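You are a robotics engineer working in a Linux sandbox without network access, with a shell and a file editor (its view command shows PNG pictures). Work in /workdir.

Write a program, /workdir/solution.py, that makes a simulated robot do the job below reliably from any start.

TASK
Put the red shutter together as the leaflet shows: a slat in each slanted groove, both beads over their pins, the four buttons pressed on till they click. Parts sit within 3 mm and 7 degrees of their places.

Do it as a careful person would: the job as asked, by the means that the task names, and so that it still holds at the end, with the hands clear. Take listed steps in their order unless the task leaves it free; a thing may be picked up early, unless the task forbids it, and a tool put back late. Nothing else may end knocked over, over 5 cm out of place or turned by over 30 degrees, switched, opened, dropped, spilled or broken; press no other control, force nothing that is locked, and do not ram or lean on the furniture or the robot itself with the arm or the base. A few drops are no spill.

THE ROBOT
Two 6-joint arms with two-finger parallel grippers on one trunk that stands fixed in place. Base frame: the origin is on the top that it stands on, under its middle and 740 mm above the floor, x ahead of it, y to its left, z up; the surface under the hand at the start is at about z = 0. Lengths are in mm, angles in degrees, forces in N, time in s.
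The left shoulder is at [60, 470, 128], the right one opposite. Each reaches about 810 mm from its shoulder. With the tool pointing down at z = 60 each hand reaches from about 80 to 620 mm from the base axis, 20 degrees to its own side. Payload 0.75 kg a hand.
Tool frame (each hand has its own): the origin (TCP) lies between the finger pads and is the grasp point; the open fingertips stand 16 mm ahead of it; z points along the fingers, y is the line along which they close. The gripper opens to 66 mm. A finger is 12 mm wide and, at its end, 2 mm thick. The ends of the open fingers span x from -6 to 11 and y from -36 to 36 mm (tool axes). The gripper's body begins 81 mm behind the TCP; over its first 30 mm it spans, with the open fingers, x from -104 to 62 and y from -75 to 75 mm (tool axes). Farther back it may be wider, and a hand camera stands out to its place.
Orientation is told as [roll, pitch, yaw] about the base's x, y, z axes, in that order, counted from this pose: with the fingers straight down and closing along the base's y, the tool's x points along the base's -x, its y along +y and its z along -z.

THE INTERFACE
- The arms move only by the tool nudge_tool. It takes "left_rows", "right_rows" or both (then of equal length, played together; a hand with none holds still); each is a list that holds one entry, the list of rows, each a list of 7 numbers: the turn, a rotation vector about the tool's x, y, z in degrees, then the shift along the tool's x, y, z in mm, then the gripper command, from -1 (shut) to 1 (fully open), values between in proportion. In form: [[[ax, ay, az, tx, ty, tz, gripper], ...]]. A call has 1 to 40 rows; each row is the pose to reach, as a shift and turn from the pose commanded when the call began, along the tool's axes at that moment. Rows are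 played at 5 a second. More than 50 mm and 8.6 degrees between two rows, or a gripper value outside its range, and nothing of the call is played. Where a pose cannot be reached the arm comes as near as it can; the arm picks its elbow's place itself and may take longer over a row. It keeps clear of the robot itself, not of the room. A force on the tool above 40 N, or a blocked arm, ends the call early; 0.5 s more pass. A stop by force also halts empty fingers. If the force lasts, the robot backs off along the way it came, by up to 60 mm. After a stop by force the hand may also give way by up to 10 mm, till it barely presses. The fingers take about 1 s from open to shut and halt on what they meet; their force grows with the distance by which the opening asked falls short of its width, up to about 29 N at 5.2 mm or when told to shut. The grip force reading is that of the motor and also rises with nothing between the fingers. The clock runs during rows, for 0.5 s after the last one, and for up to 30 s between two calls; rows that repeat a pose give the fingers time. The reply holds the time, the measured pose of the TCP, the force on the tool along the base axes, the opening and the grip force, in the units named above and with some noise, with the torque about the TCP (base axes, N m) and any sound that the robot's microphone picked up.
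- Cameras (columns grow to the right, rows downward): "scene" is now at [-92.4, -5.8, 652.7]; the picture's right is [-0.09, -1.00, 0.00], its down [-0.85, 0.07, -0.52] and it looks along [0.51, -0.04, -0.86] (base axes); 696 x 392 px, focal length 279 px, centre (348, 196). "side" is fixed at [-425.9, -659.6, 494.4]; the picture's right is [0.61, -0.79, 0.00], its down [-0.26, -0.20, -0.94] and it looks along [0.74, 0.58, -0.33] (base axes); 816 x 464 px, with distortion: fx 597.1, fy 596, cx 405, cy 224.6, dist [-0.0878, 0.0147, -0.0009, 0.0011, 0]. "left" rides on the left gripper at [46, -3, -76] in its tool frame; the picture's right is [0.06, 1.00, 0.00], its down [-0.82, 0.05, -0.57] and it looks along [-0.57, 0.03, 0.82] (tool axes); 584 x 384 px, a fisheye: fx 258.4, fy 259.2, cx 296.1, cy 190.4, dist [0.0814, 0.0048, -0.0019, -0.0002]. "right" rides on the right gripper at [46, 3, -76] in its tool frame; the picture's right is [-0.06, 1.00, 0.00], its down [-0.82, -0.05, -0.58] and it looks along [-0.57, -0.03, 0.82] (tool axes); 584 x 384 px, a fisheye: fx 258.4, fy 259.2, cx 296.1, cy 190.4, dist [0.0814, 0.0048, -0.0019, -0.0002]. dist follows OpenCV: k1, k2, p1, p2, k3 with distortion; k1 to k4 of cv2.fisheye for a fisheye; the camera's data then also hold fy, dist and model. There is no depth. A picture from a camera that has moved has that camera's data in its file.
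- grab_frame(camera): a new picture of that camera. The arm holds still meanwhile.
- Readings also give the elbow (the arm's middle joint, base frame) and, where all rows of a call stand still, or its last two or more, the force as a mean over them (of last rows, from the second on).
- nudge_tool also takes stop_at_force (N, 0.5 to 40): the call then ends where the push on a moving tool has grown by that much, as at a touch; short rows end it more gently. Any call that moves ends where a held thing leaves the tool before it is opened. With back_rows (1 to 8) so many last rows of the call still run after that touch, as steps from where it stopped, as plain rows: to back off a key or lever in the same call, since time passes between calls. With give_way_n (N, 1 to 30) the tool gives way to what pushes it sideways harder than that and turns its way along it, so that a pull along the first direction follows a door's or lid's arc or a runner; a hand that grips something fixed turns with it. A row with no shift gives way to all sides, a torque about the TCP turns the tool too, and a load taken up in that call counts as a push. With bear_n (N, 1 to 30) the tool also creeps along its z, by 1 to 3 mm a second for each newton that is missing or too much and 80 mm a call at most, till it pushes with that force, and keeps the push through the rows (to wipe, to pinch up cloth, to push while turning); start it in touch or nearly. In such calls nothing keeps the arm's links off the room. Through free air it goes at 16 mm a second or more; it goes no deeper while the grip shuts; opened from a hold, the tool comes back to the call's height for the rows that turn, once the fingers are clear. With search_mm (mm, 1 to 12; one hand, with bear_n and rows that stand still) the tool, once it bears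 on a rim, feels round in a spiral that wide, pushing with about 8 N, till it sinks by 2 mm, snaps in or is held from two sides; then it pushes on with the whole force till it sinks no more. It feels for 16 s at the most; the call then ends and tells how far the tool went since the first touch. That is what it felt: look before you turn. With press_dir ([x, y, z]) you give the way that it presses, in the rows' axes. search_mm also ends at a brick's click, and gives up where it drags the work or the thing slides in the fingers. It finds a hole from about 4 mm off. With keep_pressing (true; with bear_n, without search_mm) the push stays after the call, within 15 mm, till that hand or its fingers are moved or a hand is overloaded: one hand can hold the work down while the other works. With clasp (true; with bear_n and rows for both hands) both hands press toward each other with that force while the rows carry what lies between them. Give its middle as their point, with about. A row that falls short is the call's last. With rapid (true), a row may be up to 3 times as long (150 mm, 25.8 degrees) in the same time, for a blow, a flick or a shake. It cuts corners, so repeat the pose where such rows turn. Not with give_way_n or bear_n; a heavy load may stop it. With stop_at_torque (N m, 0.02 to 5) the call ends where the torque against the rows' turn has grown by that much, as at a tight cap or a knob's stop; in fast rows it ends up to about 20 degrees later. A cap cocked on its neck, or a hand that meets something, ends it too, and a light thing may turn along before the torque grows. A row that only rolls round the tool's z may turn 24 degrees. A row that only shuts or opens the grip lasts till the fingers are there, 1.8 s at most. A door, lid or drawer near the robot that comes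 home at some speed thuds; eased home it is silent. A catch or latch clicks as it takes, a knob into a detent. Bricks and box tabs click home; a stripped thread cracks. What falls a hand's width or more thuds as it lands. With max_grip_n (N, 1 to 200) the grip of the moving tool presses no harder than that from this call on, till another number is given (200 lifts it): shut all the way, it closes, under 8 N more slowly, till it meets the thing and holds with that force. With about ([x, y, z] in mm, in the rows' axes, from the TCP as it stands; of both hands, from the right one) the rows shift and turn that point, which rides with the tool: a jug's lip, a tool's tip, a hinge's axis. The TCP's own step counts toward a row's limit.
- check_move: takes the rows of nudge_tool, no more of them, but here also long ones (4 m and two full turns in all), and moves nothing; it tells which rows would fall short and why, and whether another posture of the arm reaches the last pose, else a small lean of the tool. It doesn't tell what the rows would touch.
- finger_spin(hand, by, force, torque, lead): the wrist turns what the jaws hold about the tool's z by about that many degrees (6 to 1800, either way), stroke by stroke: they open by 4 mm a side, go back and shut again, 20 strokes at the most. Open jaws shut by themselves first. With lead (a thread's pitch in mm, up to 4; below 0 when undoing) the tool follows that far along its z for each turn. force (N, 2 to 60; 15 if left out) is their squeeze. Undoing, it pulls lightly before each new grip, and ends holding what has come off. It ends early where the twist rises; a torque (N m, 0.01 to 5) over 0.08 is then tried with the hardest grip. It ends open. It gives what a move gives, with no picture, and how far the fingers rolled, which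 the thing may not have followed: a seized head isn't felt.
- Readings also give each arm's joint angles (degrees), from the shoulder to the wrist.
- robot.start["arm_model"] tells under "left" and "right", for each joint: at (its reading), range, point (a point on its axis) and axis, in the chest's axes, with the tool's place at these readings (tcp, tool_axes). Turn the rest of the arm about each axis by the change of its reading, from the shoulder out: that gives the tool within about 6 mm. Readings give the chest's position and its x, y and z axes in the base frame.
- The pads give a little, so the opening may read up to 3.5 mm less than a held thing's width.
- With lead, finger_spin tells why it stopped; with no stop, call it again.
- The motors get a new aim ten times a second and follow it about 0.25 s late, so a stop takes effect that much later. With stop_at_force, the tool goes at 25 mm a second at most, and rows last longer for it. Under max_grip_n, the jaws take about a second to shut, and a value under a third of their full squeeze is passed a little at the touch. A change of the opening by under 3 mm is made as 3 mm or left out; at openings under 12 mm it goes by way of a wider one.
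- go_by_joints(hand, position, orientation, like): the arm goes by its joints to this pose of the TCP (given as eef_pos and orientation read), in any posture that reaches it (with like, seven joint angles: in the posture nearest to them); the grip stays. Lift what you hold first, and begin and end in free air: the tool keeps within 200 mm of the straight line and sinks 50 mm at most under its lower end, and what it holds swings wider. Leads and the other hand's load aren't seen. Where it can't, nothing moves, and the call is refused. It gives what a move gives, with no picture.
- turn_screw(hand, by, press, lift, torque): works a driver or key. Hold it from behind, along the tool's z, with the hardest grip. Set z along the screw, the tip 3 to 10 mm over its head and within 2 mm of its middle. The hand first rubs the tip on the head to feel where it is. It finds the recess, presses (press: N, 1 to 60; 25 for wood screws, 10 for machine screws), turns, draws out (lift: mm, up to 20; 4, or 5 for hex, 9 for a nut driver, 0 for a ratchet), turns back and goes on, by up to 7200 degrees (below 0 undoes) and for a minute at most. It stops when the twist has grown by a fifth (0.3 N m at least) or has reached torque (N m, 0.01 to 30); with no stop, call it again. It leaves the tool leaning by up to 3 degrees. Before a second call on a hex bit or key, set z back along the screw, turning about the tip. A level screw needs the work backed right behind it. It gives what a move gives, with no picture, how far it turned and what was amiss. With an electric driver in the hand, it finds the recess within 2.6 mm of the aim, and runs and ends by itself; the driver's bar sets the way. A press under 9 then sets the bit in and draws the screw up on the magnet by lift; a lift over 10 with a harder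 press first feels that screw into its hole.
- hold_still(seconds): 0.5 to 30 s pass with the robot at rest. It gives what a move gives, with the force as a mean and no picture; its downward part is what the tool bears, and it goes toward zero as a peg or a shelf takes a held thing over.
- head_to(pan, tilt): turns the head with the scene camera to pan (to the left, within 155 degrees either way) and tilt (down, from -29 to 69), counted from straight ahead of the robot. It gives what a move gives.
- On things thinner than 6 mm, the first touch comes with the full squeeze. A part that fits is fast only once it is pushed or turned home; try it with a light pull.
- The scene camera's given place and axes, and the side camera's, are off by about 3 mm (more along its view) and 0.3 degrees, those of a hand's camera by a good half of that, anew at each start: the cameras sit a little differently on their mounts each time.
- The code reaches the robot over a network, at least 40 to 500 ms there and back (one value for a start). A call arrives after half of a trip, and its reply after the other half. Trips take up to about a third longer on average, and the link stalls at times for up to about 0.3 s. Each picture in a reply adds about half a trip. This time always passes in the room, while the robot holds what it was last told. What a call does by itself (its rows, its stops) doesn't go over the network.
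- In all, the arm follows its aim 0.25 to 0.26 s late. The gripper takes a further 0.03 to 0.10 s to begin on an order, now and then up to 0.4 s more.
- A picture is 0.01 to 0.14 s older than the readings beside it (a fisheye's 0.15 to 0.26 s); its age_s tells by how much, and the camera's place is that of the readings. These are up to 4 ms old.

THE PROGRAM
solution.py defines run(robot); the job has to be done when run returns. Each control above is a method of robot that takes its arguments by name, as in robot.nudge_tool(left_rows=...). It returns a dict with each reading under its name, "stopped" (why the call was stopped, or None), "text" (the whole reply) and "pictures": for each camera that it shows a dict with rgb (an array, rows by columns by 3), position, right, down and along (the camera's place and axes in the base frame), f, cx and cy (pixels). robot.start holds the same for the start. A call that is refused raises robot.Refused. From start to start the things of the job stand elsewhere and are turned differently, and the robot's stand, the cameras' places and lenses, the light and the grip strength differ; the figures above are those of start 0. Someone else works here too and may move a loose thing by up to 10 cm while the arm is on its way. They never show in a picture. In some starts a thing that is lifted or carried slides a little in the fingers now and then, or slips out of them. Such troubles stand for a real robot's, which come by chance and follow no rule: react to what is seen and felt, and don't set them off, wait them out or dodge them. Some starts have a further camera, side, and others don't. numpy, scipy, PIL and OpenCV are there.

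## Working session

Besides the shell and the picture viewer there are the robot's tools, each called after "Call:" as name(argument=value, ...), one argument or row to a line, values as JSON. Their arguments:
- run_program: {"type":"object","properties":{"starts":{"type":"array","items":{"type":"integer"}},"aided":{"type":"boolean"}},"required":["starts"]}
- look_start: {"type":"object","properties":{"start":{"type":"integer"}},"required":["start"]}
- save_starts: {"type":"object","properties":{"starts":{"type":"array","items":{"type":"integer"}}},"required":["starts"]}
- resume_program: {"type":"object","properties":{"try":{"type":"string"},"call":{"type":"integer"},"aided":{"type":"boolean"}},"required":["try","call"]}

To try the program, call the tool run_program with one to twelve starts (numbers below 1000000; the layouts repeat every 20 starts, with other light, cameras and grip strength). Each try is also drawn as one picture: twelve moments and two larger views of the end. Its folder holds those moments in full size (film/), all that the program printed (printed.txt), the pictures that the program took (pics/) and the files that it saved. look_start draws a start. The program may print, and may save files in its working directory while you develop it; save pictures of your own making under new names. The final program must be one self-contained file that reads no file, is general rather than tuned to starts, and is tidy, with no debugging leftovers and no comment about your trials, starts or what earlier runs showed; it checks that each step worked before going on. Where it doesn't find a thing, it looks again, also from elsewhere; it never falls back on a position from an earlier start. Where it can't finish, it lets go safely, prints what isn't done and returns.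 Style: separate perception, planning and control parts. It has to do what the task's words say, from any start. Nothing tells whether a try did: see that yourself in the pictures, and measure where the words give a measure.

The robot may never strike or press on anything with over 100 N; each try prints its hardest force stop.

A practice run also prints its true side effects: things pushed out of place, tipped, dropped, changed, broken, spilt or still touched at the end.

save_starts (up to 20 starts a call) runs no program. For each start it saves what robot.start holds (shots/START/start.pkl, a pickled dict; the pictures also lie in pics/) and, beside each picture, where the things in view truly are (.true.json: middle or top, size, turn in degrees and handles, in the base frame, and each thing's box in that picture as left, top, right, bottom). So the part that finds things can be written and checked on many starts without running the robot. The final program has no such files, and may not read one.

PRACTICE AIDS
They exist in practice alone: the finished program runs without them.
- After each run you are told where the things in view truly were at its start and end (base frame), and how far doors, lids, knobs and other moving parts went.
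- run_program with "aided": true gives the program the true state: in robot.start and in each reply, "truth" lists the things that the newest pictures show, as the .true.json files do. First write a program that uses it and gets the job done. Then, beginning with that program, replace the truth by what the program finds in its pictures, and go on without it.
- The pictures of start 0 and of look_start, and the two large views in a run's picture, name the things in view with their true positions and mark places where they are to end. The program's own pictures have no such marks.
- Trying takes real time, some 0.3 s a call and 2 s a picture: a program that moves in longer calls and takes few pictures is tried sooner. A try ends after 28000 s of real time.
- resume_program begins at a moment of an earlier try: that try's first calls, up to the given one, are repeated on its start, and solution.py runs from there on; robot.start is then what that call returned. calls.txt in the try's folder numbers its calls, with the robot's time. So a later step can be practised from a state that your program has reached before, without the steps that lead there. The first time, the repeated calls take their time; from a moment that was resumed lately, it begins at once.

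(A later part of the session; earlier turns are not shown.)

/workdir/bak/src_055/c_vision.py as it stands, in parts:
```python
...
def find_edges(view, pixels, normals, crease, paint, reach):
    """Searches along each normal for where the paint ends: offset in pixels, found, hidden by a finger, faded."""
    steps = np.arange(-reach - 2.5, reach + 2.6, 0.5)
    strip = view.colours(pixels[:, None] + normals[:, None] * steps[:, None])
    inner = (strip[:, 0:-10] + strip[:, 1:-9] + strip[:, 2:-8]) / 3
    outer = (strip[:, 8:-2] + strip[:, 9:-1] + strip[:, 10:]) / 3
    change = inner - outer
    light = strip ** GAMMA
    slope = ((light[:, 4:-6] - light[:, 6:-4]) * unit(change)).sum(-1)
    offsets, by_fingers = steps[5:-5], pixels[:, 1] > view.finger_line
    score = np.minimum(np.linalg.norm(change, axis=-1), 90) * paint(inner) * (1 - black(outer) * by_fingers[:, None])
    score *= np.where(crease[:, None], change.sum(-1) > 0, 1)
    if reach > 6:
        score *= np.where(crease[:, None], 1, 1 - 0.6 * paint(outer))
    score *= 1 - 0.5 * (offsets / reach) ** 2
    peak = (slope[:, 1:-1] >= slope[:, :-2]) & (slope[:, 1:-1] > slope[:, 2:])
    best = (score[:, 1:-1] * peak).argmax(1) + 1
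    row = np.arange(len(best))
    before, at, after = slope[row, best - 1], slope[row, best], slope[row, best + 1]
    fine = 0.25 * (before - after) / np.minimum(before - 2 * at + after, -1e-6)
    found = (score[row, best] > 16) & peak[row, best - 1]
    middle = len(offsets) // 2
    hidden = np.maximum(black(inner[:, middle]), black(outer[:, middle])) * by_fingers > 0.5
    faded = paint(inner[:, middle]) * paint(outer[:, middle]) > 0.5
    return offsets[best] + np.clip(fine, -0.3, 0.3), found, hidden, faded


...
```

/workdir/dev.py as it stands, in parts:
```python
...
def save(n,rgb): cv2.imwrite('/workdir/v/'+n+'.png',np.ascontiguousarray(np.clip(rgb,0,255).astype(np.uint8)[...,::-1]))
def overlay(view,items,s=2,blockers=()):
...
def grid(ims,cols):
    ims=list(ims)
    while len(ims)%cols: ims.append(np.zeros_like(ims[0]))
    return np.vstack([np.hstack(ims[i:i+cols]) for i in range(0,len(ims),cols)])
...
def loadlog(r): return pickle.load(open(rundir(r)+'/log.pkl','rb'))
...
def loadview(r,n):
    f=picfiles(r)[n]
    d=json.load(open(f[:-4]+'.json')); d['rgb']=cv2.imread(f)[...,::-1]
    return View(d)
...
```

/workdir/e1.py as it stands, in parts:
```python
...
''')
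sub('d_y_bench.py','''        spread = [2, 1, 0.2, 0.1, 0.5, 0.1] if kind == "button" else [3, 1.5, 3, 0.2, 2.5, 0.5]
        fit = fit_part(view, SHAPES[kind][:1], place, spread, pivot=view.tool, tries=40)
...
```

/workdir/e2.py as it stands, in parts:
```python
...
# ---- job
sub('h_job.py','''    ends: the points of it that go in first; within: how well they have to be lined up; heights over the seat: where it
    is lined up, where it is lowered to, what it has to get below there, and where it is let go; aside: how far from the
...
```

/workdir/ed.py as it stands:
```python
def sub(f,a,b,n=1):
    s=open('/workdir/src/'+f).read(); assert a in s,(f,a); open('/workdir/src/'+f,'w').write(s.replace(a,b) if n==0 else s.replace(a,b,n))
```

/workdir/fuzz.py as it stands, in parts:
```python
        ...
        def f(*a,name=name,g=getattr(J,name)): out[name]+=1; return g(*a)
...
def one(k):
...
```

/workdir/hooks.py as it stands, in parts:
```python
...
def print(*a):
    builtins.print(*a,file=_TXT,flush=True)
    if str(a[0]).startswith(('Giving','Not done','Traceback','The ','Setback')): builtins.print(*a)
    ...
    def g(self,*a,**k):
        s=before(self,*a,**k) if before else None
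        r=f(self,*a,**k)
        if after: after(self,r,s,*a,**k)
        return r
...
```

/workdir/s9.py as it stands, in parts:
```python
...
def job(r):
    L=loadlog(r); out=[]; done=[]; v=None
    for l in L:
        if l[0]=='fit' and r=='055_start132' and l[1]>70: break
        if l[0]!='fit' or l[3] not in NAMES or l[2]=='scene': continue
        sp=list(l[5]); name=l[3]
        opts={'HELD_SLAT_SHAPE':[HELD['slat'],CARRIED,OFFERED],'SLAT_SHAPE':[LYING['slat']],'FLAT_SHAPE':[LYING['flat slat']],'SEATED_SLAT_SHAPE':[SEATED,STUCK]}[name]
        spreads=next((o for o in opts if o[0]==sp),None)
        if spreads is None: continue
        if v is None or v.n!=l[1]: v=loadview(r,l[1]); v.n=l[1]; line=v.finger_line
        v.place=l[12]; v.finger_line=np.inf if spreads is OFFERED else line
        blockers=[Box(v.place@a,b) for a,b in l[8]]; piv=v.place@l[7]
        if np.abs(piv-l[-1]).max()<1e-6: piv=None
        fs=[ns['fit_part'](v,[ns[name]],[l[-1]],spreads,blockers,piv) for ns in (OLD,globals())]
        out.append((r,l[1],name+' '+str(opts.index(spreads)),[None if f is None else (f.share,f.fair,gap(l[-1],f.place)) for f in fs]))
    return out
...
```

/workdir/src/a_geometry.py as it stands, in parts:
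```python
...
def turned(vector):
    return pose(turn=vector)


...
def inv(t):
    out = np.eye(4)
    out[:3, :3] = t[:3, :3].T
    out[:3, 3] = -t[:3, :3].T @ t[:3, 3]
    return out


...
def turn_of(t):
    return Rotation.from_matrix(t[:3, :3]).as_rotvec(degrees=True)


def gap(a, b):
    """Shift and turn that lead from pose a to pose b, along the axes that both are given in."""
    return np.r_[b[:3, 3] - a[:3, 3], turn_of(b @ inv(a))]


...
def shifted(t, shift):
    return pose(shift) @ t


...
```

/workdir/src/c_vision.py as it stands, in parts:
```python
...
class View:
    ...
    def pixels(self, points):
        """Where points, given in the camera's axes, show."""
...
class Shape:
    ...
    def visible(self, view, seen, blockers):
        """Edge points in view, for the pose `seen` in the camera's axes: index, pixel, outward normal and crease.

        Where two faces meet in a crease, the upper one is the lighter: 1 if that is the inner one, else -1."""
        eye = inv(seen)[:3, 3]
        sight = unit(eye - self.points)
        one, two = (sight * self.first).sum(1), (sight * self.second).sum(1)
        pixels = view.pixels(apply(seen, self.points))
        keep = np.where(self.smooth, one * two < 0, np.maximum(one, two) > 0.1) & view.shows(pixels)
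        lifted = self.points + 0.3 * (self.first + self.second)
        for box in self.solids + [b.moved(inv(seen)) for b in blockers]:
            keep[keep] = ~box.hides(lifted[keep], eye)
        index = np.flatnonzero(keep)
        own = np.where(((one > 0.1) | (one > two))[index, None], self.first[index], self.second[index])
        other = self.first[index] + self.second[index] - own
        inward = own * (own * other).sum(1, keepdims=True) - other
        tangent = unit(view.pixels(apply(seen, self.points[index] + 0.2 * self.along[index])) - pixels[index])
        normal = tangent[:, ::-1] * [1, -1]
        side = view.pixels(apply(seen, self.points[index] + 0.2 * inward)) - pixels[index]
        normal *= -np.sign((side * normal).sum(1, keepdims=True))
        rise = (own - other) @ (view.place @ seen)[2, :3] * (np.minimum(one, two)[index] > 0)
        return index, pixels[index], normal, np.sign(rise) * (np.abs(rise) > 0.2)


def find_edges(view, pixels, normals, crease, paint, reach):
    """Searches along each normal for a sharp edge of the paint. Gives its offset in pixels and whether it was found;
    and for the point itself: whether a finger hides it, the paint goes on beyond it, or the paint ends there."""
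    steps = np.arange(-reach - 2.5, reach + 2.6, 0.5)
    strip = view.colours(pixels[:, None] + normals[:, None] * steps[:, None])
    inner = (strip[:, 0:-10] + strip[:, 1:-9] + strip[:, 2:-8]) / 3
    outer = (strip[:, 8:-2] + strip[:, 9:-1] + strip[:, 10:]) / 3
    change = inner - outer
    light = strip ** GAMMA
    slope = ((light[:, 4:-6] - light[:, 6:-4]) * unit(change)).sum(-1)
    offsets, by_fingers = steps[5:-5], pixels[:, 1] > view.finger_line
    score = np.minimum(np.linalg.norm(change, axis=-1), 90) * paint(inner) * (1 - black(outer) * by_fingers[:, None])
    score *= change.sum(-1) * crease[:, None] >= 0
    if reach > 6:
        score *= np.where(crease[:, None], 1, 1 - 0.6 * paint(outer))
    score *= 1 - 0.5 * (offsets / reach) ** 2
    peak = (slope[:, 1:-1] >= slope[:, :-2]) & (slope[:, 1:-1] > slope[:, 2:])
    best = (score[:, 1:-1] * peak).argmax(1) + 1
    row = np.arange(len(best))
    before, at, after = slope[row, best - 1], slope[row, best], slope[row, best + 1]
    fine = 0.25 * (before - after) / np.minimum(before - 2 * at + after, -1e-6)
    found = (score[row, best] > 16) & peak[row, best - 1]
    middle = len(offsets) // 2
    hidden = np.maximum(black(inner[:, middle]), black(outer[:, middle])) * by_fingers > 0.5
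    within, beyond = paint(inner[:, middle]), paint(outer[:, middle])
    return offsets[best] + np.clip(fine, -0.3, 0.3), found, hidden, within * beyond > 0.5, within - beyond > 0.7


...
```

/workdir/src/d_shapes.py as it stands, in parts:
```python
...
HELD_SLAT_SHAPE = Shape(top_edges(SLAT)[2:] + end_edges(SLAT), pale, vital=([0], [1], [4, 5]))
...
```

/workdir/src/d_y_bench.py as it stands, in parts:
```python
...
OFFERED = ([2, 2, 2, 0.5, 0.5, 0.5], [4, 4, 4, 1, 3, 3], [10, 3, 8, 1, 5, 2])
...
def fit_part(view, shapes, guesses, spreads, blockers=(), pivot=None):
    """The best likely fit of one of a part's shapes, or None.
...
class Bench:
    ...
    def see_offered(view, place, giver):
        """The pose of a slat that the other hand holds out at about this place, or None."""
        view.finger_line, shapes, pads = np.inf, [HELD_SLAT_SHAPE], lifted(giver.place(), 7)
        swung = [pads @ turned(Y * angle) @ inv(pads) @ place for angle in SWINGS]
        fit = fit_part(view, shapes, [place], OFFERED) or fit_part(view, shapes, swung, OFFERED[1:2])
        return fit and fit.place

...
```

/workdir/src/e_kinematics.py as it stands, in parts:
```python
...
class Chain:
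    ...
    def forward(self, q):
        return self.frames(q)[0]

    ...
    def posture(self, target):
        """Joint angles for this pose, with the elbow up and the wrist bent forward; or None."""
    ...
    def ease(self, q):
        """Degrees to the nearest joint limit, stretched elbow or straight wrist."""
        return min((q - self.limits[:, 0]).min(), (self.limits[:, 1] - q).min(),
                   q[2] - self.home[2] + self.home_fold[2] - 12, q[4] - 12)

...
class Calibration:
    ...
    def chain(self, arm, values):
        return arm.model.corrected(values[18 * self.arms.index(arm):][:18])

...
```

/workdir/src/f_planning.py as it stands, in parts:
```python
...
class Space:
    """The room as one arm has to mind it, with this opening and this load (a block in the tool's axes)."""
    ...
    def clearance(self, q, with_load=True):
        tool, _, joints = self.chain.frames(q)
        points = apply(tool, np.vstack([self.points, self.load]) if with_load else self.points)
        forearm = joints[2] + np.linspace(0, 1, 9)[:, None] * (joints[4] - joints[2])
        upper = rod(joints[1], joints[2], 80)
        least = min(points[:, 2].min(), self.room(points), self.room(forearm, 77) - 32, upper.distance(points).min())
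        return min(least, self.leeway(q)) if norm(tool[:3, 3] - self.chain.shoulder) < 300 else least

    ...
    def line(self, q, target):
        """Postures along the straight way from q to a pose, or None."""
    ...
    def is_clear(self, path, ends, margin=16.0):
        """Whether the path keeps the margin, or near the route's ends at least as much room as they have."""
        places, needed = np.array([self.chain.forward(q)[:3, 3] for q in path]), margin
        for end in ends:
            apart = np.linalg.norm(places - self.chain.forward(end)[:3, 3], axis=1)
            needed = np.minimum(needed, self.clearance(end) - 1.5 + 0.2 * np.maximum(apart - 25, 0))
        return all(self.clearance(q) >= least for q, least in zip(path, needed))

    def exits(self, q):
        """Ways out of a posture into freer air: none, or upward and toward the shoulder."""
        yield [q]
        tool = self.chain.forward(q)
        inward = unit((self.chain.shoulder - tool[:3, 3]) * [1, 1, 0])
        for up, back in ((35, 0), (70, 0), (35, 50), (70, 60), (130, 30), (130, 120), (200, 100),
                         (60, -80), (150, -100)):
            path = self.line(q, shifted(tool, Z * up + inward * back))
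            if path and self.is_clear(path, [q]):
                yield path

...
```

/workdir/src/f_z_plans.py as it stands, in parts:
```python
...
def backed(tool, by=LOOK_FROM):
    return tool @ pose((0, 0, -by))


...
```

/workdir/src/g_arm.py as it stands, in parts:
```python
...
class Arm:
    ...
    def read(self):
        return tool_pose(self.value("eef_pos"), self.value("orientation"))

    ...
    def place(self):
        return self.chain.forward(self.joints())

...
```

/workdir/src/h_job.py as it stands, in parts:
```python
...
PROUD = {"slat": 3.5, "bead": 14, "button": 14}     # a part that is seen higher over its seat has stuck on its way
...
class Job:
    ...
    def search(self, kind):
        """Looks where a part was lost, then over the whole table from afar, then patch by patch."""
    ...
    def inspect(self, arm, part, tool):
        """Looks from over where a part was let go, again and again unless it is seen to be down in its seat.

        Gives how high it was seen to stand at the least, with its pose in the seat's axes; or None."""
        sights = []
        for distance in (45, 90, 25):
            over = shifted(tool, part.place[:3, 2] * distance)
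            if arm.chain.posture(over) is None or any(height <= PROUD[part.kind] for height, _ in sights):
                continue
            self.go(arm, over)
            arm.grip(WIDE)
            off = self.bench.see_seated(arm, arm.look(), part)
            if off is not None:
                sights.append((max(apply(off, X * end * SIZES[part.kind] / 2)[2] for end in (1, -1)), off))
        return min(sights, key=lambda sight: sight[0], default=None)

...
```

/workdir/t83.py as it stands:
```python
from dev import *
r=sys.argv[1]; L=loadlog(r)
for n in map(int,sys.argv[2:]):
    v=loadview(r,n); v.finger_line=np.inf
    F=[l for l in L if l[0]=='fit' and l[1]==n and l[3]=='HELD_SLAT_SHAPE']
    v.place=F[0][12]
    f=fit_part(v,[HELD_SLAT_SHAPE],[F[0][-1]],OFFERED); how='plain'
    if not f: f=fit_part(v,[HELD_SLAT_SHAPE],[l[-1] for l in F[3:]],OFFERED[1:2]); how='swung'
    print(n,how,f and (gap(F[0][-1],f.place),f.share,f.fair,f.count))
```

```bash
cd /workdir; cat > t84.py <<'E'
import fuzz
from fuzz import *
route=Space.route
def r(self,q,goal,rest):
    try: return route(self,q,goal,rest)
    except Blocked:
        t=self.chain.forward(q); g=self.chain.forward(goal)
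        b=self.line(q,backed(t,60))
        sys.stdout.write('at %s z %s clear %.1f goal %s clear %.1f exits %d/%d backed %s %s\n'%(t[:3,3].round(),t[:3,2].round(1),self.clearance(q),g[:3,3].round(),self.clearance(goal),len(list(self.exits(q))),len(list(self.exits(goal))),b and self.is_clear(b,[q]),b and [round(self.clearance(p)) for p in b]))
        raise
Space.route=r
for k in map(int,sys.argv[1:]):
    sys.stdout.write('k %d\n'%k); one(k)
E
python3 t84.py 35 11 112 90 2>&1 | uniq -c | cut -c1-220
```

```text
      1 k 35
     13 at [364. -64. 182.] z [0. 1. 0.] clear 16.5 goal [ 270. -470.  230.] clear 45.0 exits 1/9 backed True [16, 16, 16, 16, 18, 24]
      1 at [396.  14. 238.] z [-0. -1.  0.] clear 16.5 goal [460. 318.  54.] clear 12.1 exits 1/9 backed True [16, 16, 16, 16, 17, 23]
      1 at [396.  14. 238.] z [-0. -1.  0.] clear 16.5 goal [270. 470. 230.] clear 45.0 exits 1/9 backed True [16, 16, 16, 16, 17, 23]
      1 at [364. -64. 182.] z [0. 1. 0.] clear 16.5 goal [ 270. -470.  230.] clear 45.0 exits 1/9 backed True [16, 16, 16, 16, 18, 24]
      1 k 11
     10 at [396. -64. 238.] z [-0.  1. -0.] clear 16.5 goal [ 270. -470.  230.] clear 45.0 exits 1/9 backed True [16, 17, 20, 28, 37, 45]
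      1 at [365.  13. 185.] z [-0.2 -0.9 -0.4] clear 16.5 goal [100. 192.  57.] clear 12.1 exits 1/10 backed True [16, 16, 17, 21, 30, 40]
      1 k 112
      1 at [232. -21. 208.] z [ 0.   0.7 -0.7] clear 28.3 goal [140.  48.  42.] clear -3.3 exits 4/2 backed True [28, 30, 30, 30, 30, 31]
      1 k 90
      1 at [ 270. -470.  230.] z [ 0. -0. -1.] clear 45.0 goal [ 545. -279.   67.] clear -2.3 exits 9/1 backed True [45, 45, 45, 45, 45, 45]
      1 at [ 270. -470.  230.] z [ 0. -0. -1.] clear 45.0 goal [ 558. -280.   66.] clear -2.7 exits 9/1 backed True [45, 45, 45, 45, 45, 45]
```

```bash
cd /workdir; python3 - <<'E'
from ed import sub
sub('f_planning.py','''        """Ways out of a posture into freer air: none, or upward and toward the shoulder."""''','''        """Ways out of a posture into freer air: none, upward and toward the shoulder, or back along the fingers."""''')
sub('f_planning.py','''        for up, back in ((35, 0), (70, 0), (35, 50), (70, 60), (130, 30), (130, 120), (200, 100),
                         (60, -80), (150, -100)):
            path = self.line(q, shifted(tool, Z * up + inward * back))
''','''        steps = ((35, 0), (70, 0), (35, 50), (70, 60), (130, 30), (130, 120), (200, 100), (60, -80), (150, -100))
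        for shift in [Z * up + inward * back for up, back in steps] + [-100 * tool[:3, 2]]:
            path = self.line(q, shifted(tool, shift))
''')
sub('h_job.py','''            over = shifted(tool, part.place[:3, 2] * distance)
            if arm.chain.posture(over) is None or any(height <= PROUD[part.kind] for height, _ in sights):
''','''            over = arm.chain.posture(shifted(tool, part.place[:3, 2] * distance))
            if over is None or arm.chain.ease(over) < 2 or any(height <= PROUD[part.kind] for height, _ in sights):
''')
E
cat > t85.py <<'E'
import fuzz
from fuzz import *
line=Space.line
def r(self,q,target):
    p=line(self,q,target)
    if p is None and any(f.name=='press' for f in traceback.extract_stack()):
        g=self.chain.posture(target)
        sys.stdout.write('from %s ease %.1f to %s z %s %s\n'%(self.chain.forward(q)[:3,3].round(),self.chain.ease(q),target[:3,3].round(),target[:3,2].round(2),None if g is None else (g.round(),self.chain.ease(g).round(1))))
    return p
Space.line=r
for k in map(int,sys.argv[1:]):
    k,out,err,t=one(k); sys.stdout.write('k %d %s %s\n'%(k,[(a,b) for a,b in out.items() if '>' in a or a=='press'],err))
E
python3 t85.py 16 31 40 35 11 2>&1 | uniq -c | cut -c1-300
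```

```text
      1 from [476. 113.  95.] ease 25.7 to [476.  18.  85.] z [ 0. -0. -1.] None
      1 k 16 [('press', 1), ('Setback: a pose is out of reach. settle>press>straight k16', 1)] 
      1 from [ 476. -170.  109.] ease 31.8 to [476. -80.  85.] z [ 0.   -0.16 -0.99] None
      1 k 31 [('press', 1), ('Setback: a pose is out of reach. settle>press>straight k31', 1)] 
      1 from [476. 113.  95.] ease 25.6 to [476.  18.  85.] z [ 0. -0. -1.] None
      1 k 40 [('press', 2), ('Setback: a pose is out of reach. settle>press>straight k40', 1)] 
      1 k 35 [] 
      1 k 11 [] 
```

```bash
cd /workdir; sed -e "s/if spreads is None: continue/if spreads is not OFFERED: continue/" -e "s/out.append((r,l\[1\]/done.append(l[1]); out.append((r,l[1]/" -e "s/if l\[0\]!='fit' or l\[3\]/if l[0]!='fit' or l[1] in done or l[3]/" s9.py > s11.py; timeout 560 python3 s11.py 056 055 051 048 2>&1 | awk '/^#/{n+=$3;next}{print}END{print n,"fits"}' | cut -c1-220
```

```text
056_start141  61  HELD_SLAT_SHAPE 2  0.99/0.99 [ 0.1  0.6 -1.5 -0.1  0.2  0. ]  0.99/0.99 [ 1.   2.4 -0.5  0.1  0.3 -0.7]
056_start142  44  HELD_SLAT_SHAPE 2  0.90/0.92 [-0.7  1.8 -3.2 -0.1 -0.   0.1]  0.99/0.99 [ 2.4  0.4  0.7 -5.2 -0.1  0.7]
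056_start145  66  HELD_SLAT_SHAPE 2  0.99/0.99 [ 0.5  0.7  0.3 -0.1  0.1  0. ]  0.99/0.99 [ 0.8  1.7  0.4  0.2  0.1 -0.8]
056_start147  64  HELD_SLAT_SHAPE 2  0.99/0.99 [-0.1  0.9 -2.4 -0.   0.4  0. ]  0.90/0.91 [-1.9 -1.6 -5.4  0.1  0.4 -0. ]
055_start126  83  HELD_SLAT_SHAPE 2  1.00/1.00 [1.6 0.3 1.4 0.  0.2 0. ]  1.00/1.00 [ 2.   2.4  1.3  0.9  0.2 -1.7]
055_start129  43  HELD_SLAT_SHAPE 2  0.93/0.93 [ 0.3  0.5  0.  -0.1  0.2  0.1]  0.95/0.95 [ 1.  -0.5  0.2 -2.1  0.2 -0.8]
055_start129  57  HELD_SLAT_SHAPE 2  0.97/0.97 [ 0.7  0.6 -0.1 -0.1  0.1  0.1]  0.99/0.99 [ 0.9  1.6 -0.1  0.2  0.1 -0.7]
055_start131  60  HELD_SLAT_SHAPE 2  0.99/0.99 [ 0.8  0.6  0.2 -0.1  0.2  0.1]  0.99/0.99 [ 1.4 -0.5  0.3 -2.1  0.2 -0.8]
055_start131  64  HELD_SLAT_SHAPE 2  0.97/0.98 [-0.3  0.1 -0.1  0.   0.1 -0. ]  0.85/0.91 [-0.4  1.7 -1.6 -0.3  0.   0.1]
051_start116  52  HELD_SLAT_SHAPE 2  0.85/0.86 [ 0.4  4.1 -0.1  0.1 -0.   0.8]  0.94/0.94 [ 2.3  4.3  1.3 -2.3 -0.3 -0.6]
051_start116  62  HELD_SLAT_SHAPE 2  0.99/0.99 [ 1.8 -0.6  1.  -2.7  0.2  1.6]  0.99/0.99 [ 1.6 -0.2 -0.  -2.5  0.2  0.1]
051_start120  28  HELD_SLAT_SHAPE 2  0.86/0.86 [ 2.4  1.9 -1.3 -3.   0.4 -0.2]  0.82/0.83 [ 3.2  2.1 -2.4 -3.3  1.4 -1.1]
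051_start122  43  HELD_SLAT_SHAPE 2  0.99/0.99 [ 0.8  0.4 -0.1 -0.1  0.   0.1]  None
051_start122  57  HELD_SLAT_SHAPE 2  1.00/1.00 [ 1.8  1.3  1.2 -0.2  0.   0.1]  1.00/1.00 [ 2.4  0.3  1.2 -2.1  0.  -0.7]
051_start122  64  HELD_SLAT_SHAPE 2  0.81/0.85 [ 0.2  1.7 -2.3  0.3  0.   0.7]  0.89/0.91 [ 1.7  1.3 -1.7 -2.1 -0.4 -0.7]
048_start102  54  HELD_SLAT_SHAPE 2  1.00/1.00 [ 1.2  1.   0.1 -0.1 -0.1  0.1]  0.85/0.85 [-0.7 -1.5 -3.   0.1 -0.1 -0. ]
048_start103  43  HELD_SLAT_SHAPE 2  0.98/0.98 [-0.2  2.6 -1.3 -0.3 -0.2  0.2]  0.99/0.99 [ 0.8  3.4 -0.2 -1.  -0.2 -0.6]
048_start103  50  HELD_SLAT_SHAPE 2  0.91/0.91 [-1.3  4.8 -2.5  0.  -0.1  0.8]  0.91/0.91 [-0.7  5.4 -2.7 -0.6 -0.1 -0.9]
048_start103  71  HELD_SLAT_SHAPE 2  0.99/0.99 [-0.5  0.7 -2.  -0.1 -0.1  0.1]  0.99/0.99 [-0.1  1.8 -2.   0.  -0.1 -1.2]
048_start110  56  HELD_SLAT_SHAPE 2  0.92/0.93 [-2.   4.8 -4.2  0.1  0.2  0.8]  0.91/0.92 [-1.7  4.9 -4.5 -0.4  0.3 -0.4]
221 fits
```

```bash
cd /workdir; python3 - <<'E'
from ed import sub
sub('c_vision.py','''        Where two faces meet in a crease, the upper one is the lighter: 1 if that is the inner one, else -1."""
''','''        A crease is where the edge's own face meets one that is turned more away from the sky, and so is darker."""
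''')
sub('c_vision.py','''        rise = (own - other) @ (view.place @ seen)[2, :3] * (np.minimum(one, two)[index] > 0)
        return index, pixels[index], normal, np.sign(rise) * (np.abs(rise) > 0.2)
''','''        upper = (own - other) @ (view.place @ seen)[2, :3] > 0.2
        return index, pixels[index], normal, upper & (np.minimum(one, two)[index] > 0)
''')
sub('c_vision.py','''    score *= change.sum(-1) * crease[:, None] >= 0
''','''    score *= np.where(crease[:, None], change.sum(-1) > 0, 1)
''')
E
python3 t83.py 056_start136 51 52; timeout 540 python3 s11.py 056 055 051 048 2>&1 | awk '/^#/{n+=$3;next}{print}END{print n,"fits"}' | cut -c1-220
```

```text
51 swung (array([ 4.05,  1.36, -9.71, -9.95,  6.77,  2.6 ]), np.float64(0.8846153846153846), np.float64(0.8947368421052632), 84)
52 swung (array([ 3.49,  1.59, -8.95, -9.97,  6.99,  2.37]), np.float64(0.8717948717948718), np.float64(0.8862019914651493), 82)
051_start122  64  HELD_SLAT_SHAPE 2  0.81/0.85 [ 0.2  1.7 -2.3  0.3  0.   0.7]  0.89/0.90 [ 1.7  1.3 -1.7 -2.1 -0.4 -0.7]
051_start120  28  HELD_SLAT_SHAPE 2  0.86/0.86 [ 2.4  1.9 -1.3 -3.   0.4 -0.2]  0.87/0.89 [-6.6  4.8  0.8 -1.7 -4.2  7.4]
221 fits
```

```bash
cd /workdir; cat > t86.py <<'E'
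from dev import *
OLD={}; exec(''.join(open(f).read() for f in sorted(glob.glob('bak/src_051/*.py'))),OLD)
ims=[]
for r,n in (('051_start120',28),('051_start122',64)):
    L=loadlog(r); v=loadview(r,n); v.finger_line=np.inf
    F=[l for l in L if l[0]=='fit' and l[1]==n and l[3]=='HELD_SLAT_SHAPE']; v.place=F[0][12]
    for ns in (OLD,globals()):
        for sp in OFFERED:
            f=ns['fit_part'](v,[ns['HELD_SLAT_SHAPE']],[F[0][-1]],[sp]); print(r,ns is OLD,sp,f and (gap(F[0][-1],f.place),round(f.share,2),round(f.fair,2),f.count))
        f=ns['fit_part'](v,[ns['HELD_SLAT_SHAPE']],[F[0][-1]],OFFERED)
        ims.append(overlay(v,[(HELD_SLAT_SHAPE,f.seen)],3)[:850,660:1090])
save('a',np.hstack(ims))
E
python3 t86.py
```

```text
051_start120 True [2, 2, 2, 0.5, 0.5, 0.5] None
051_start120 True [4, 4, 4, 1, 3, 3] (array([ 2.37,  1.92, -1.3 , -2.99,  0.39, -0.19]), np.float64(0.86), np.float64(0.86), 80)
051_start120 True [10, 3, 8, 1, 5, 2] (array([-6.62,  4.77,  0.78, -1.67, -4.19,  7.45]), np.float64(0.87), np.float64(0.89), 82)
051_start120 False [2, 2, 2, 0.5, 0.5, 0.5] None
051_start120 False [4, 4, 4, 1, 3, 3] None
051_start120 False [10, 3, 8, 1, 5, 2] (array([-6.61,  4.76,  0.78, -1.67, -4.18,  7.45]), np.float64(0.87), np.float64(0.89), 82)
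051_start122 True [2, 2, 2, 0.5, 0.5, 0.5] (array([ 0.18,  1.75, -2.31,  0.26,  0.01,  0.67]), np.float64(0.81), np.float64(0.85), 82)
051_start122 True [4, 4, 4, 1, 3, 3] (array([ 0.19, -0.52, -2.65, -1.62, -0.03,  0.96]), np.float64(0.87), np.float64(0.89), 88)
051_start122 True [10, 3, 8, 1, 5, 2] (array([ 0.32, -5.33, -2.16, -5.23, -0.01,  3.06]), np.float64(0.91), np.float64(0.91), 97)
051_start122 False [2, 2, 2, 0.5, 0.5, 0.5] (array([ 1.66,  1.28, -1.66, -2.09, -0.42, -0.71]), np.float64(0.89), np.float64(0.9), 85)
051_start122 False [4, 4, 4, 1, 3, 3] (array([ 0.12, -0.86, -2.75, -1.79, -0.03,  1.06]), np.float64(0.83), np.float64(0.85), 85)
051_start122 False [10, 3, 8, 1, 5, 2] (array([ 0.37, -5.24, -2.08, -5.22, -0.02,  3.05]), np.float64(0.93), np.float64(0.93), 98)
```

View /workdir/v/a.png

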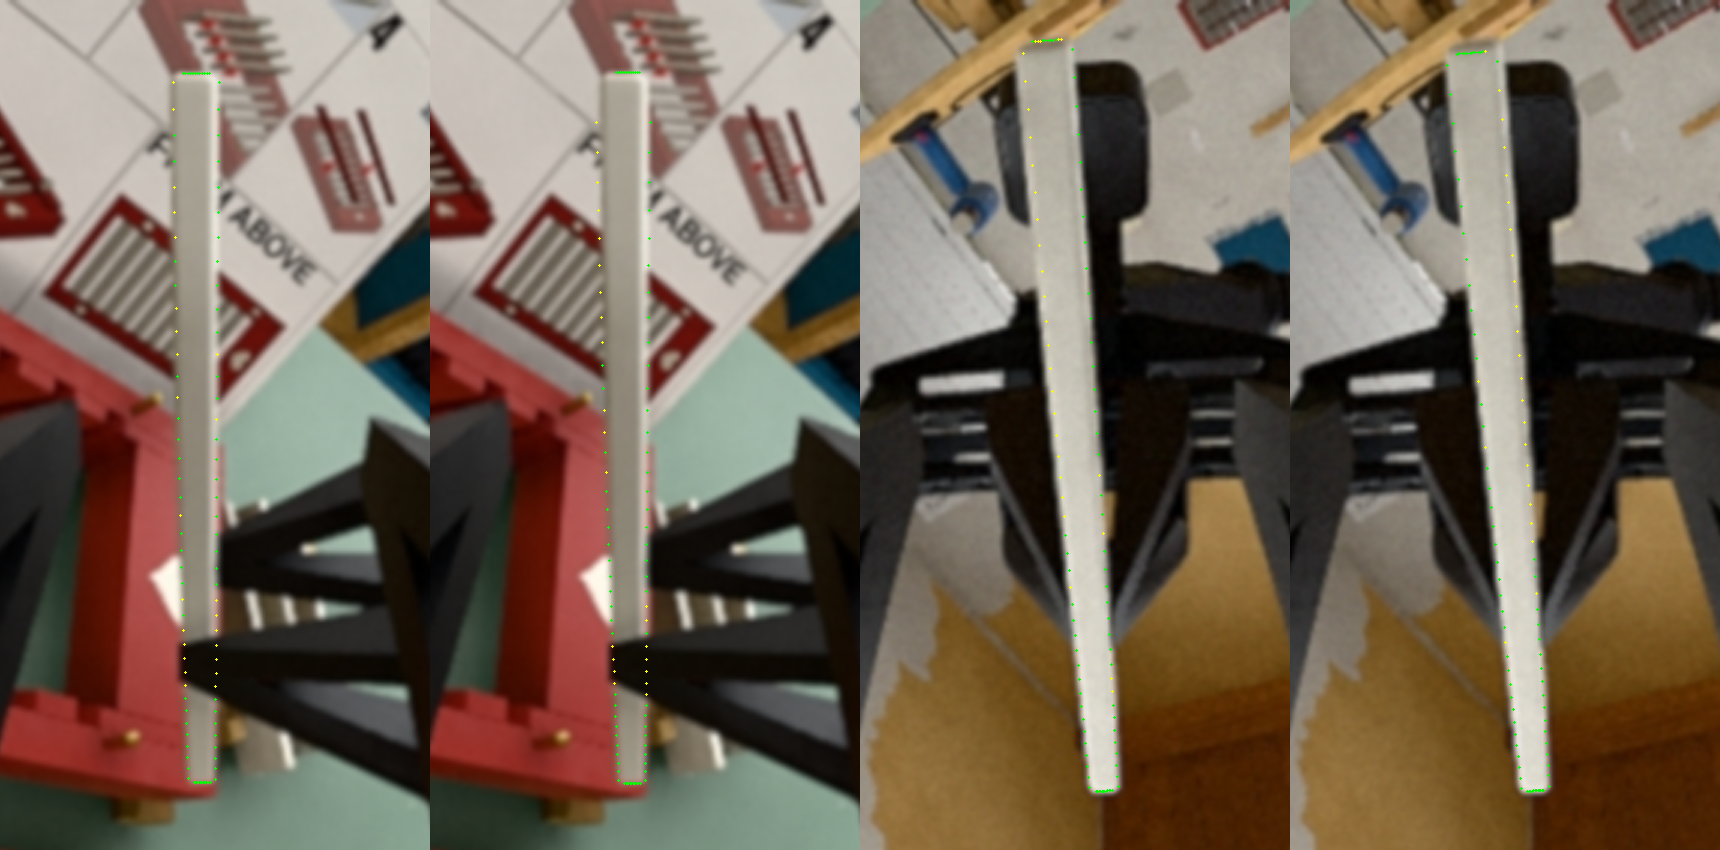

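```bash
cd /workdir; python3 - <<'E'
from ed import sub
sub('d_y_bench.py','''        fit = fit_part(view, shapes, [place], OFFERED) or fit_part(view, shapes, swung, OFFERED[1:2])
''','''        fit = fit_part(view, shapes, [place], OFFERED, pivot=giver.place() @ giver.held) \\
            or fit_part(view, shapes, swung, OFFERED[1:2])
''')
E
grep -l "TAKE flat" runs/0[3-5]*/log.txt | tr '\n' ' '; cat > t87.py <<'E'
from dev import *
import re
OLD={}; exec(''.join(open(f).read() for f in sorted(glob.glob('bak/src_051/*.py'))),OLD)
for f in sorted(glob.glob('runs/0[45]*/log.txt')):
    r=f.split('/')[1]; flat=False; ns_=[]
    for line in open(f):
        if 'TAKE' in line: flat='TAKE flat' in line
        m=re.search(r'p(\d+) offered',line)
        if m and flat: ns_.append(int(m[1])); flat='NOFIT' in line
    for n in ns_:
        L=loadlog(r); v=loadview(r,n); v.finger_line=np.inf
        F=[l for l in L if l[0]=='fit' and l[1]==n and l[3]=='HELD_SLAT_SHAPE']; v.place=F[0][12]; G=F[0][-1]
        a=OLD['fit_part'](v,[OLD['HELD_SLAT_SHAPE']],[G],OFFERED); b=fit_part(v,[HELD_SLAT_SHAPE],[G],OFFERED,pivot=G@turned((90,0,0)))
        print(r,n,*[f and (np.r_[(inv(G)@f.place)[:3,3],turn_of(inv(G)@f.place)].round(1),round(float(f.share),2)) for f in (a,b)])
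E
python3 t87.py
```

```text
runs/051_start120/log.txt runs/054_start120/log.txt runs/055_start132/log.txt runs/056_start136/log.txt 051_start120 28 (array([-1.6, -2.3, -1.8,  1.4, -0.4,  2.7]), 0.86) (array([-1.4, -2.6,  0.9,  0.1,  2.1,  2.6]), 0.91)
054_start120 3 None None
055_start132 91 (array([ 0.8, -2.6,  0.9,  0. , -0.2, -0.7]), 0.93) (array([ 0.8, -2.6,  0.9,  0. , -0.2, -0.7]), 0.93)
056_start136 51 None (array([ 3. , -7.8, -6.2, -0.9, -2.7, 11.9]), 0.87)
056_start136 52 None None
```

```bash
cd /workdir; for k in 138 141 142; do echo == $k; grep -A16 "TAKE bead" runs/056_start$k/log.txt | cut -c1-170 | grep -v "held d" | head -40; done; grep -B6 -A6 "not gripped" runs/056_start138/log.txt | cut -c1-170
```

```text
== 138
c287 p75 TAKE bead [ 255. -111.   17.] -> [86.  0. 56.] right 0 t=645
   above [ 1.3  0.4 25.4 -0.1 -0.1  0.2] right
   p78 stage [ 1.1 -1.  18.8 -0.4  0.2  0. ] F [2.2, 2.7, 15.1] d [ 0.3 -0.   0.6  0.   0.5  0. ] 177/0.88 177/0.88 164/0.79 161/0.75 159/0.78 153/0.68 
   MISS
Setback: a bead missed its seat.
   above [ 0.  -0.1 24.3 -0.2  0.1  0.1] right
   p80 stage [ 1.2 -1.1 18.5 -0.4  0.2 -0. ] F [3.2, 2.3, 13.7] d [-0.6 -0.   0.3 -0.   0.2 -0. ] 185/0.91 185/0.91 169/0.81 186/0.91 163/0.79 159/0.72 
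   MISS
Setback: a bead missed its seat.
   above [-0.2  0.9 27.   0.1  0.2  0.3] right
   p82 stage [ 1.1 -0.  13.5 -0.  -0.1 -0.1] F [0.7, 1.3, 3.4] d [ 0.1 -0.  -0.   0.   0.1  0. ] 179/0.90 180/0.91 166/0.81 168/0.79 164/0.79 152/0.70 
   p83 stage [ 0.9 -0.6  1.6  0.2 -0.2  0.1] F [1.2, 0.5, 2.9] d [ 0.3 -0.   0.4 -0.2 -0.   0. ] 175/0.77 164/0.70 168/0.74 154/0.64 156/0.68 151/0.61 
   last [ 0.9 -0.6  1.6  0.2 -0.2  0.1] F [1.2, 0.5, 2.9]
   p84 seated 1.6 209/0.81 168/0.82 
c328 p84 TAKE bead [ 206. -110.   17.] -> [-86.   0.  56.] left 0 t=731
   above [ 0.6 -0.1 24.5 -0.   0.1  0. ] left
   p87 stage [-0.4 -0.1 12.4  0.1  0.2 -0.2] F [0.9, -0.6, 3.2] d [ 0.4  0.  -0.1 -0.   0.  -0. ] 196/0.87 198/0.88 185/0.80 183/0.78 179/0.78 177/0.73 
   p88 stage [ 1.  -0.1  2.5 -0.2  0.6 -0. ] F [0.7, -2.4, 5.1] d [-0.7  0.4 -0.9 -0.   0.6  0. ] 173/0.71 171/0.70 162/0.66 159/0.47 164/0.67 158/0.47 
   last [ 1.  -0.1  2.5 -0.2  0.6 -0. ] F [0.7, -2.4, 5.1]
   p89 seated 0.5 169/0.89 
c347 p89 TAKE button [ 248. -470.    8.] -> [  86. -130.   68.] right 0 t=772
   stand d -0.1 calls 2 F [2.2, 0.3, 13.9]
   above [ 0.3 -0.6 14.3 -0.1 -0.1  0.1] right
   coax [ 1.8 -0.2  5.8] -> [0.1 0.1 4.2] [11.9, 7.6, 1.3]
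   coax [0.1 0.1 4.2] -> [0.2 0.1 3.9] [4.8, 2.7, -0.6]
   p92 stage [ 0.2  0.1  3.9  0.  -0.5  0.1] F [4.8, 2.7, -0.6] d [0. 0. 0. 0. 0. 0.] 18/0.47 NOFIT
   last [ 0.2  0.1  3.9  0.  -0.5  0.1] F [4.8, 2.7, -0.6]
   push 7.0 [479.6, -209.2, 93.2] [-0.8, 1.1, 10.3]
  [379] nudge_tool  heard: snap
== 141
c316 p81 TAKE bead [ 254. -100.   16.] -> [86.  0. 56.] right 0 t=742
   above [-0.1  0.1 26.   0.1 -0.1  0.1] right
   p84 stage [ 0.7 -0.7 19.5 -0.5  0.2 -0. ] F [0.6, 0.8, 14.9] d [ 0.1 -0.1  0.7  0.   0.4  0.1] 174/0.88 173/0.88 164/0.82 155/0.74 157/0.79 155/0.72 
   MISS
Setback: a bead missed its seat.
   above [-0.5 -0.  25.5  0.1  0.1  0.1] right
   p86 stage [ 0.1  0.1 13.1  0.1  0.2  0.1] F [0.9, 1.0, 2.7] d [ 0.1 -0.   0.1 -0.   0.1  0. ] 179/0.94 177/0.93 157/0.80 157/0.80 150/0.78 148/0.72 
   p87 stage [ 1.3 -0.2  1.2  0.1  0.2  0. ] F [3.1, 2.9, 7.4] d [-0.8 -0.1  1.2  0.   0.4  0. ] 170/0.76 167/0.73 163/0.72 154/0.67 146/0.65 138/0.40 
   last [ 1.3 -0.2  1.2  0.1  0.2  0. ] F [3.1, 2.9, 7.4]
   p88 seated 1.6 201/0.83 172/0.83 
c342 p88 TAKE bead [206. -98.  16.] -> [-86.   0.  56.] left 0 t=802
   above [ 0.5 -0.1 24.2 -0.4  0.1  0. ] left
   p91 stage [-0.1 -0.2 12.1 -0.4  0.3  0.1] F [1.9, -2.7, 3.1] d [ 0.3 -0.  -0.1  0.   0.   0. ] 204/0.90 207/0.91 184/0.79 193/0.82 181/0.78 177/0.71 
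   p92 stage [ 0.8 -0.   2.8 -0.2  0.5 -0. ] F [0.4, -1.0, 2.7] d [-1.   0.2 -0.5 -0.1  0.4  0.1] 179/0.77 181/0.77 180/0.77 162/0.65 165/0.69 159/0.62 
   last [ 0.8 -0.   2.8 -0.2  0.5 -0. ] F [0.4, -1.0, 2.7]
   p93 seated 0.8 152/0.78 
c360 p93 TAKE button [  73. -302.    8.] -> [  86. -130.   68.] right 0 t=841
   stand d 0.4 calls 2 F [2.6, 1.0, 14.1]
   above [-0.5  0.1 13.  -0.1 -0.  -0. ] right
   coax [-0.7  0.4  2.4] -> [-0.7  0.5  2.3] [9.1, 4.9, 1.4]
   p96 stage [-0.7  0.5  2.3  0.  -0.1  0. ] F [9.1, 4.9, 1.4] d [-0.   0.1 -0.  -0.   0.   0. ] 32/0.92 
   last [-0.7  0.5  2.3  0.  -0.1  0. ] F [9.1, 4.9, 1.4]
   push 7.0 [480.1, -209.5, 92.2] [2.3, 1.9, 12.0]
  [391] nudge_tool  heard: snap
   push 12.0 [479.6, -210.0, 91.1] [6.4, 3.1, 17.7]
== 142
c299 p77 TAKE bead [174. -23.  16.] -> [86.  0. 56.] left 0 t=721
   above [ 0.7 -1.2 25.5 -0.   0.  -0.1] left
   p80 stage [ 0.3 -0.6 12.1  0.1 -0.2 -0.1] F [1.5, -0.3, 3.0] d [-0.1  0.1 -0.4 -0.  -0.2 -0. ] 197/0.89 198/0.89 197/0.88 186/0.82 177/0.79 174/0.73 
   p81 stage [-0.6 -0.1  1.4 -0.   0.3  0. ] F [0.1, -0.2, 7.1] d [ 0.5  0.1 -0.3 -0.   0.1 -0.1] 182/0.78 183/0.78 168/0.70 175/0.73 161/0.68 164/0.66 
   last [-0.6 -0.1  1.4 -0.   0.3  0. ] F [0.1, -0.2, 7.1]
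   p82 seated 3.3 181/0.81 173/0.81 
c320 p82 TAKE bead [126. -31.  16.] -> [-86.   0.  56.] right 0 t=768
   above [ 0.6 -0.1 25.5 -0.1  0.1  0.3] right
   p85 stage [ 0.9  0.2 18.2 -0.2  0.3  0.3] F [-0.3, -1.7, 17.4] d [-0.3 -0.   0.8  0.   0.3  0. ] 199/0.90 199/0.90 185/0.80 201/0.90 180/0.79 172/0.71 
   MISS
Setback: a bead missed its seat.
   above [ 0.1  0.2 25.6 -0.  -0.2  0.1] right
   p87 stage [-0.7 -0.1 14.4 -0.1 -0.2  0.1] F [0.0, 1.1, 3.5] d [ 0.1 -0.   0.2  0.   0.1  0. ] 202/0.91 204/0.91 186/0.81 187/0.78 182/0.79 179/0.71 
   p88 stage [ 0.  -0.6  2.8  0.5 -0.2 -0.1] F [0.9, 1.3, 2.3] d [ 0.2 -0.   0.2 -0.7  0.   0. ] 176/0.78 178/0.78 162/0.70 173/0.76 164/0.70 157/0.54 
   last [ 0.  -0.6  2.8  0.5 -0.2 -0.1] F [0.9, 1.3, 2.3]
   p89 seated 1.9 165/0.80 
c347 p89 TAKE button [  23. -167.    8.] -> [  86. -130.   68.] right 0 t=836
   stand d 0.9 calls 2 F [1.4, 0.2, 13.7]
   above [-0.2 -0.4 13.  -0.2 -0.   0.3] right
   coax [0.5 0.2 1.6] -> [ 0.4 -0.1  1.6] [0.5, 1.2, 0.1]
   p92 stage [ 0.2  0.1  3.9  0.  -0.5  0.1] F [4.8, 2.7, -0.6] d [0. 0. 0. 0. 0. 0.] 18/0.47 NOFIT
   last [ 0.2  0.1  3.9  0.  -0.5  0.1] F [4.8, 2.7, -0.6]
   push 7.0 [479.6, -209.2, 93.2] [-0.8, 1.1, 10.3]
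  [379] nudge_tool  heard: snap
   push 12.0 [479.3, -209.1, 92.1] [1.2, 0.1, 15.8]
c380 p92 TAKE button [186. 388.   8.] -> [ 86. 130.  68.] left -14 t=836
Setback: a button was not gripped.
c394 p94 look button [187. 388.   0.] lacking 0
c394 p94 TAKE button [149. 163.   8.] -> [ 86. 130.  68.] left 14 t=865
   stand d 0.7 calls 2 F [2.4, -2.9, 12.6]
   p96 held d [-0.6  0.1  0.   0.  -0.  -0. ] 32/0.84 
   above [ 0.3  0.2 13.8  0.1  0.  -0.1] left
   coax [-0.  -0.2  1.9] -> [ 0.5 -0.3  1.6] [9.7, -11.4, 2.6]
```

```bash
cd /workdir; cat s10.py; python3 s10.py 056 055 2>&1 | tail -70 | cut -c1-170
```

```text
import re,glob,numpy as np
np.set_printoptions(precision=1,suppress=True,linewidth=200)
rows=[]
for f in sorted(sum([glob.glob('runs/%s_start*/log.txt'%r) for r in ('030','045','048','051')],[])):
    kind=None; cur=None; misses=0
    for line in open(f):
        m=re.search(r'TAKE (flat slat|\w+) .*-> \[(.*?)\] (\w+) (-?\d+)',line)
        if m: kind=m.group(1); seat=m.group(2).split(); lean=m.group(4)
        if kind!='bead': continue
        m=re.search(r'above \[(.*?)\] (\w+)',line)
        if m: cur=dict(f=f[5:-8],above=np.array(m.group(1).split(),float),arm=m.group(2),st=[],seat=seat[0],lean=lean,misses=misses); rows.append(cur)
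        m=re.search(r'stage \[(.*?)\] F (\[.*?\]) d \[(.*?)\]',line)
        if m: cur['st'].append((np.array(m.group(1).split(),float),eval(m.group(2)),np.array(m.group(3).split(),float)))
        if 'MISS' in line: cur['miss']=True; misses+=1
        if 'last [' in line: misses=0
for r in rows:
    if r.get('miss') or r['misses']: print(r['f'],r['arm'],r['seat'],r['lean'],'MISS' if r.get('miss') else 'ok  ',r['misses'],r['above'][:2],[s[0][:3] for s in r['st']])
for arm in('left','right'):
  for seat in ('86.','-86.'):
    S=[r for r in rows if not r.get('miss') and not r['misses'] and r['arm']==arm and r['seat']==seat]
    if S: 
        a=np.array([r['above'][:2] for r in S]); b=np.array([r['st'][0][0][:2] for r in S]); c=np.array([r['st'][1][0][:2] for r in S])
        print(arm,seat,len(S),'above',a.mean(0),a.std(0),'st1',b.mean(0),b.std(0),b.min(0),b.max(0),'st2',c.mean(0),c.std(0))
030_start43 right 86. 0 MISS 0 [0.1 0.1] [array([ 0.6, -0.2, 18.6])]
030_start43 right 86. 0 ok   1 [ 0.3 -0.4] [array([ 0.5, -0.1, 13.4]), array([ 1.4, -0.3,  1.8])]
030_start43 left -86. 0 MISS 0 [-0.2 -0.6] [array([ 0.8, -0.8, 15.1])]
030_start43 left -86. 0 ok   1 [0.3 0. ] [array([-0.5,  0. , 13.1]), array([-0.6, -0.1,  1.5])]
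030_start45 left -86. 0 MISS 0 [ 0.4 -0.3] [array([-0.2, -1.3, 16.6])]
030_start45 left -86. 0 ok   1 [ 0.  -0.5] [array([-0.5, -0.4, 14.2]), array([-0.3, -0.1,  3.2])]
045_start86 right 86. 0 MISS 0 [-0.4 -0.2] [array([ 0.3, -0.4, 18.6])]
045_start86 right 86. 0 ok   1 [-0.3 -0.2] [array([ 0.3,  0.2, 11.9]), array([ 1.4, -0.2,  0.6])]
048_start103 right 86. 0 MISS 0 [0.6 0.3] [array([ 0.9, -0.1, 18.5])]
048_start103 right 86. 0 MISS 1 [ 0.4 -0.4] [array([ 0.2, -0.2, 18.7])]
048_start103 right 86. 0 ok   2 [ 0.3 -0.2] [array([ 0.7,  0.4, 12.9]), array([1.1, 0.6, 2.4])]
048_start104 right 86. 0 MISS 0 [-0.1  0.2] [array([ 0.8,  0.2, 18.1])]
048_start104 right 86. 0 ok   1 [0.2 0.3] [array([-0.5,  0.5, 12.4]), array([-0.3, -0.3,  1.1])]
051_start112 right 86. 0 MISS 0 [ 0.5 -0.3] [array([ 1.2, -1.6, 20. ])]
051_start112 right 86. 0 MISS 1 [-0.2 -0.3] [array([ 0.9, -1. , 19.3])]
051_start112 right 86. 0 MISS 2 [-0.2  0.4] [array([ 1. , -0.1, 18.9])]
051_start112 right 86. 0 MISS 3 [-0.4  0.3] [array([ 0.7, -0.5, 19.5])]
051_start112 right 86. 0 MISS 4 [-0.2 -0.4] [array([-0.1, -0.5, 19.5])]
051_start112 right 86. 0 ok   5 [1.3 1.1] [array([-0.1,  0.2, 13. ]), array([1.5, 0.7, 4.5])]
left 86. 16 above [0. 0.] [0.5 0.5] st1 [ 0.2 -0.5] [0.5 0.4] [-0.5 -1.5] [ 1. -0.] st2 [ 0.5 -0.2] [0.8 0.4]
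left -86. 28 above [-0.1 -0.1] [0.4 0.4] st1 [-0.4  0.1] [0.3 0.3] [-1.  -0.5] [0.1 0.9] st2 [-0.8  0.3] [2.5 0.4]
right 86. 25 above [-0.2  0.1] [0.4 0.4] st1 [-0.   0.3] [0.5 0.4] [-1.  -0.2] [0.9 1.1] st2 [0.2 0.3] [0.8 0.4]
right -86. 16 above [0.  0.2] [0.6 0.4] st1 [-0.3  0. ] [0.3 0.3] [-0.7 -0.7] [0.3 0.6] st2 [ 0.1 -0.1] [0.8 0.2]
```

```bash
cd /workdir; python3 -c "
from dev import *
ims=[]
for r,ns in (('056_start138',[77,78,80,82]),('056_start141',[83,84,85,86]),('056_start142',[84,85,86,87])):
    for n in ns:
        v=loadview(r,n); im=cv2.resize(v.rgb,None,fx=1.6,fy=1.6,interpolation=cv2.INTER_CUBIC).clip(0,255).astype(np.uint8)[:520,270:690].copy(); cv2.putText(im,r[-3:]+' %d'%n,(5,18),0,.6,(0,255,255),2); ims.append(im)
save('a',grid(ims,4))"
```

```text
(no output)
```

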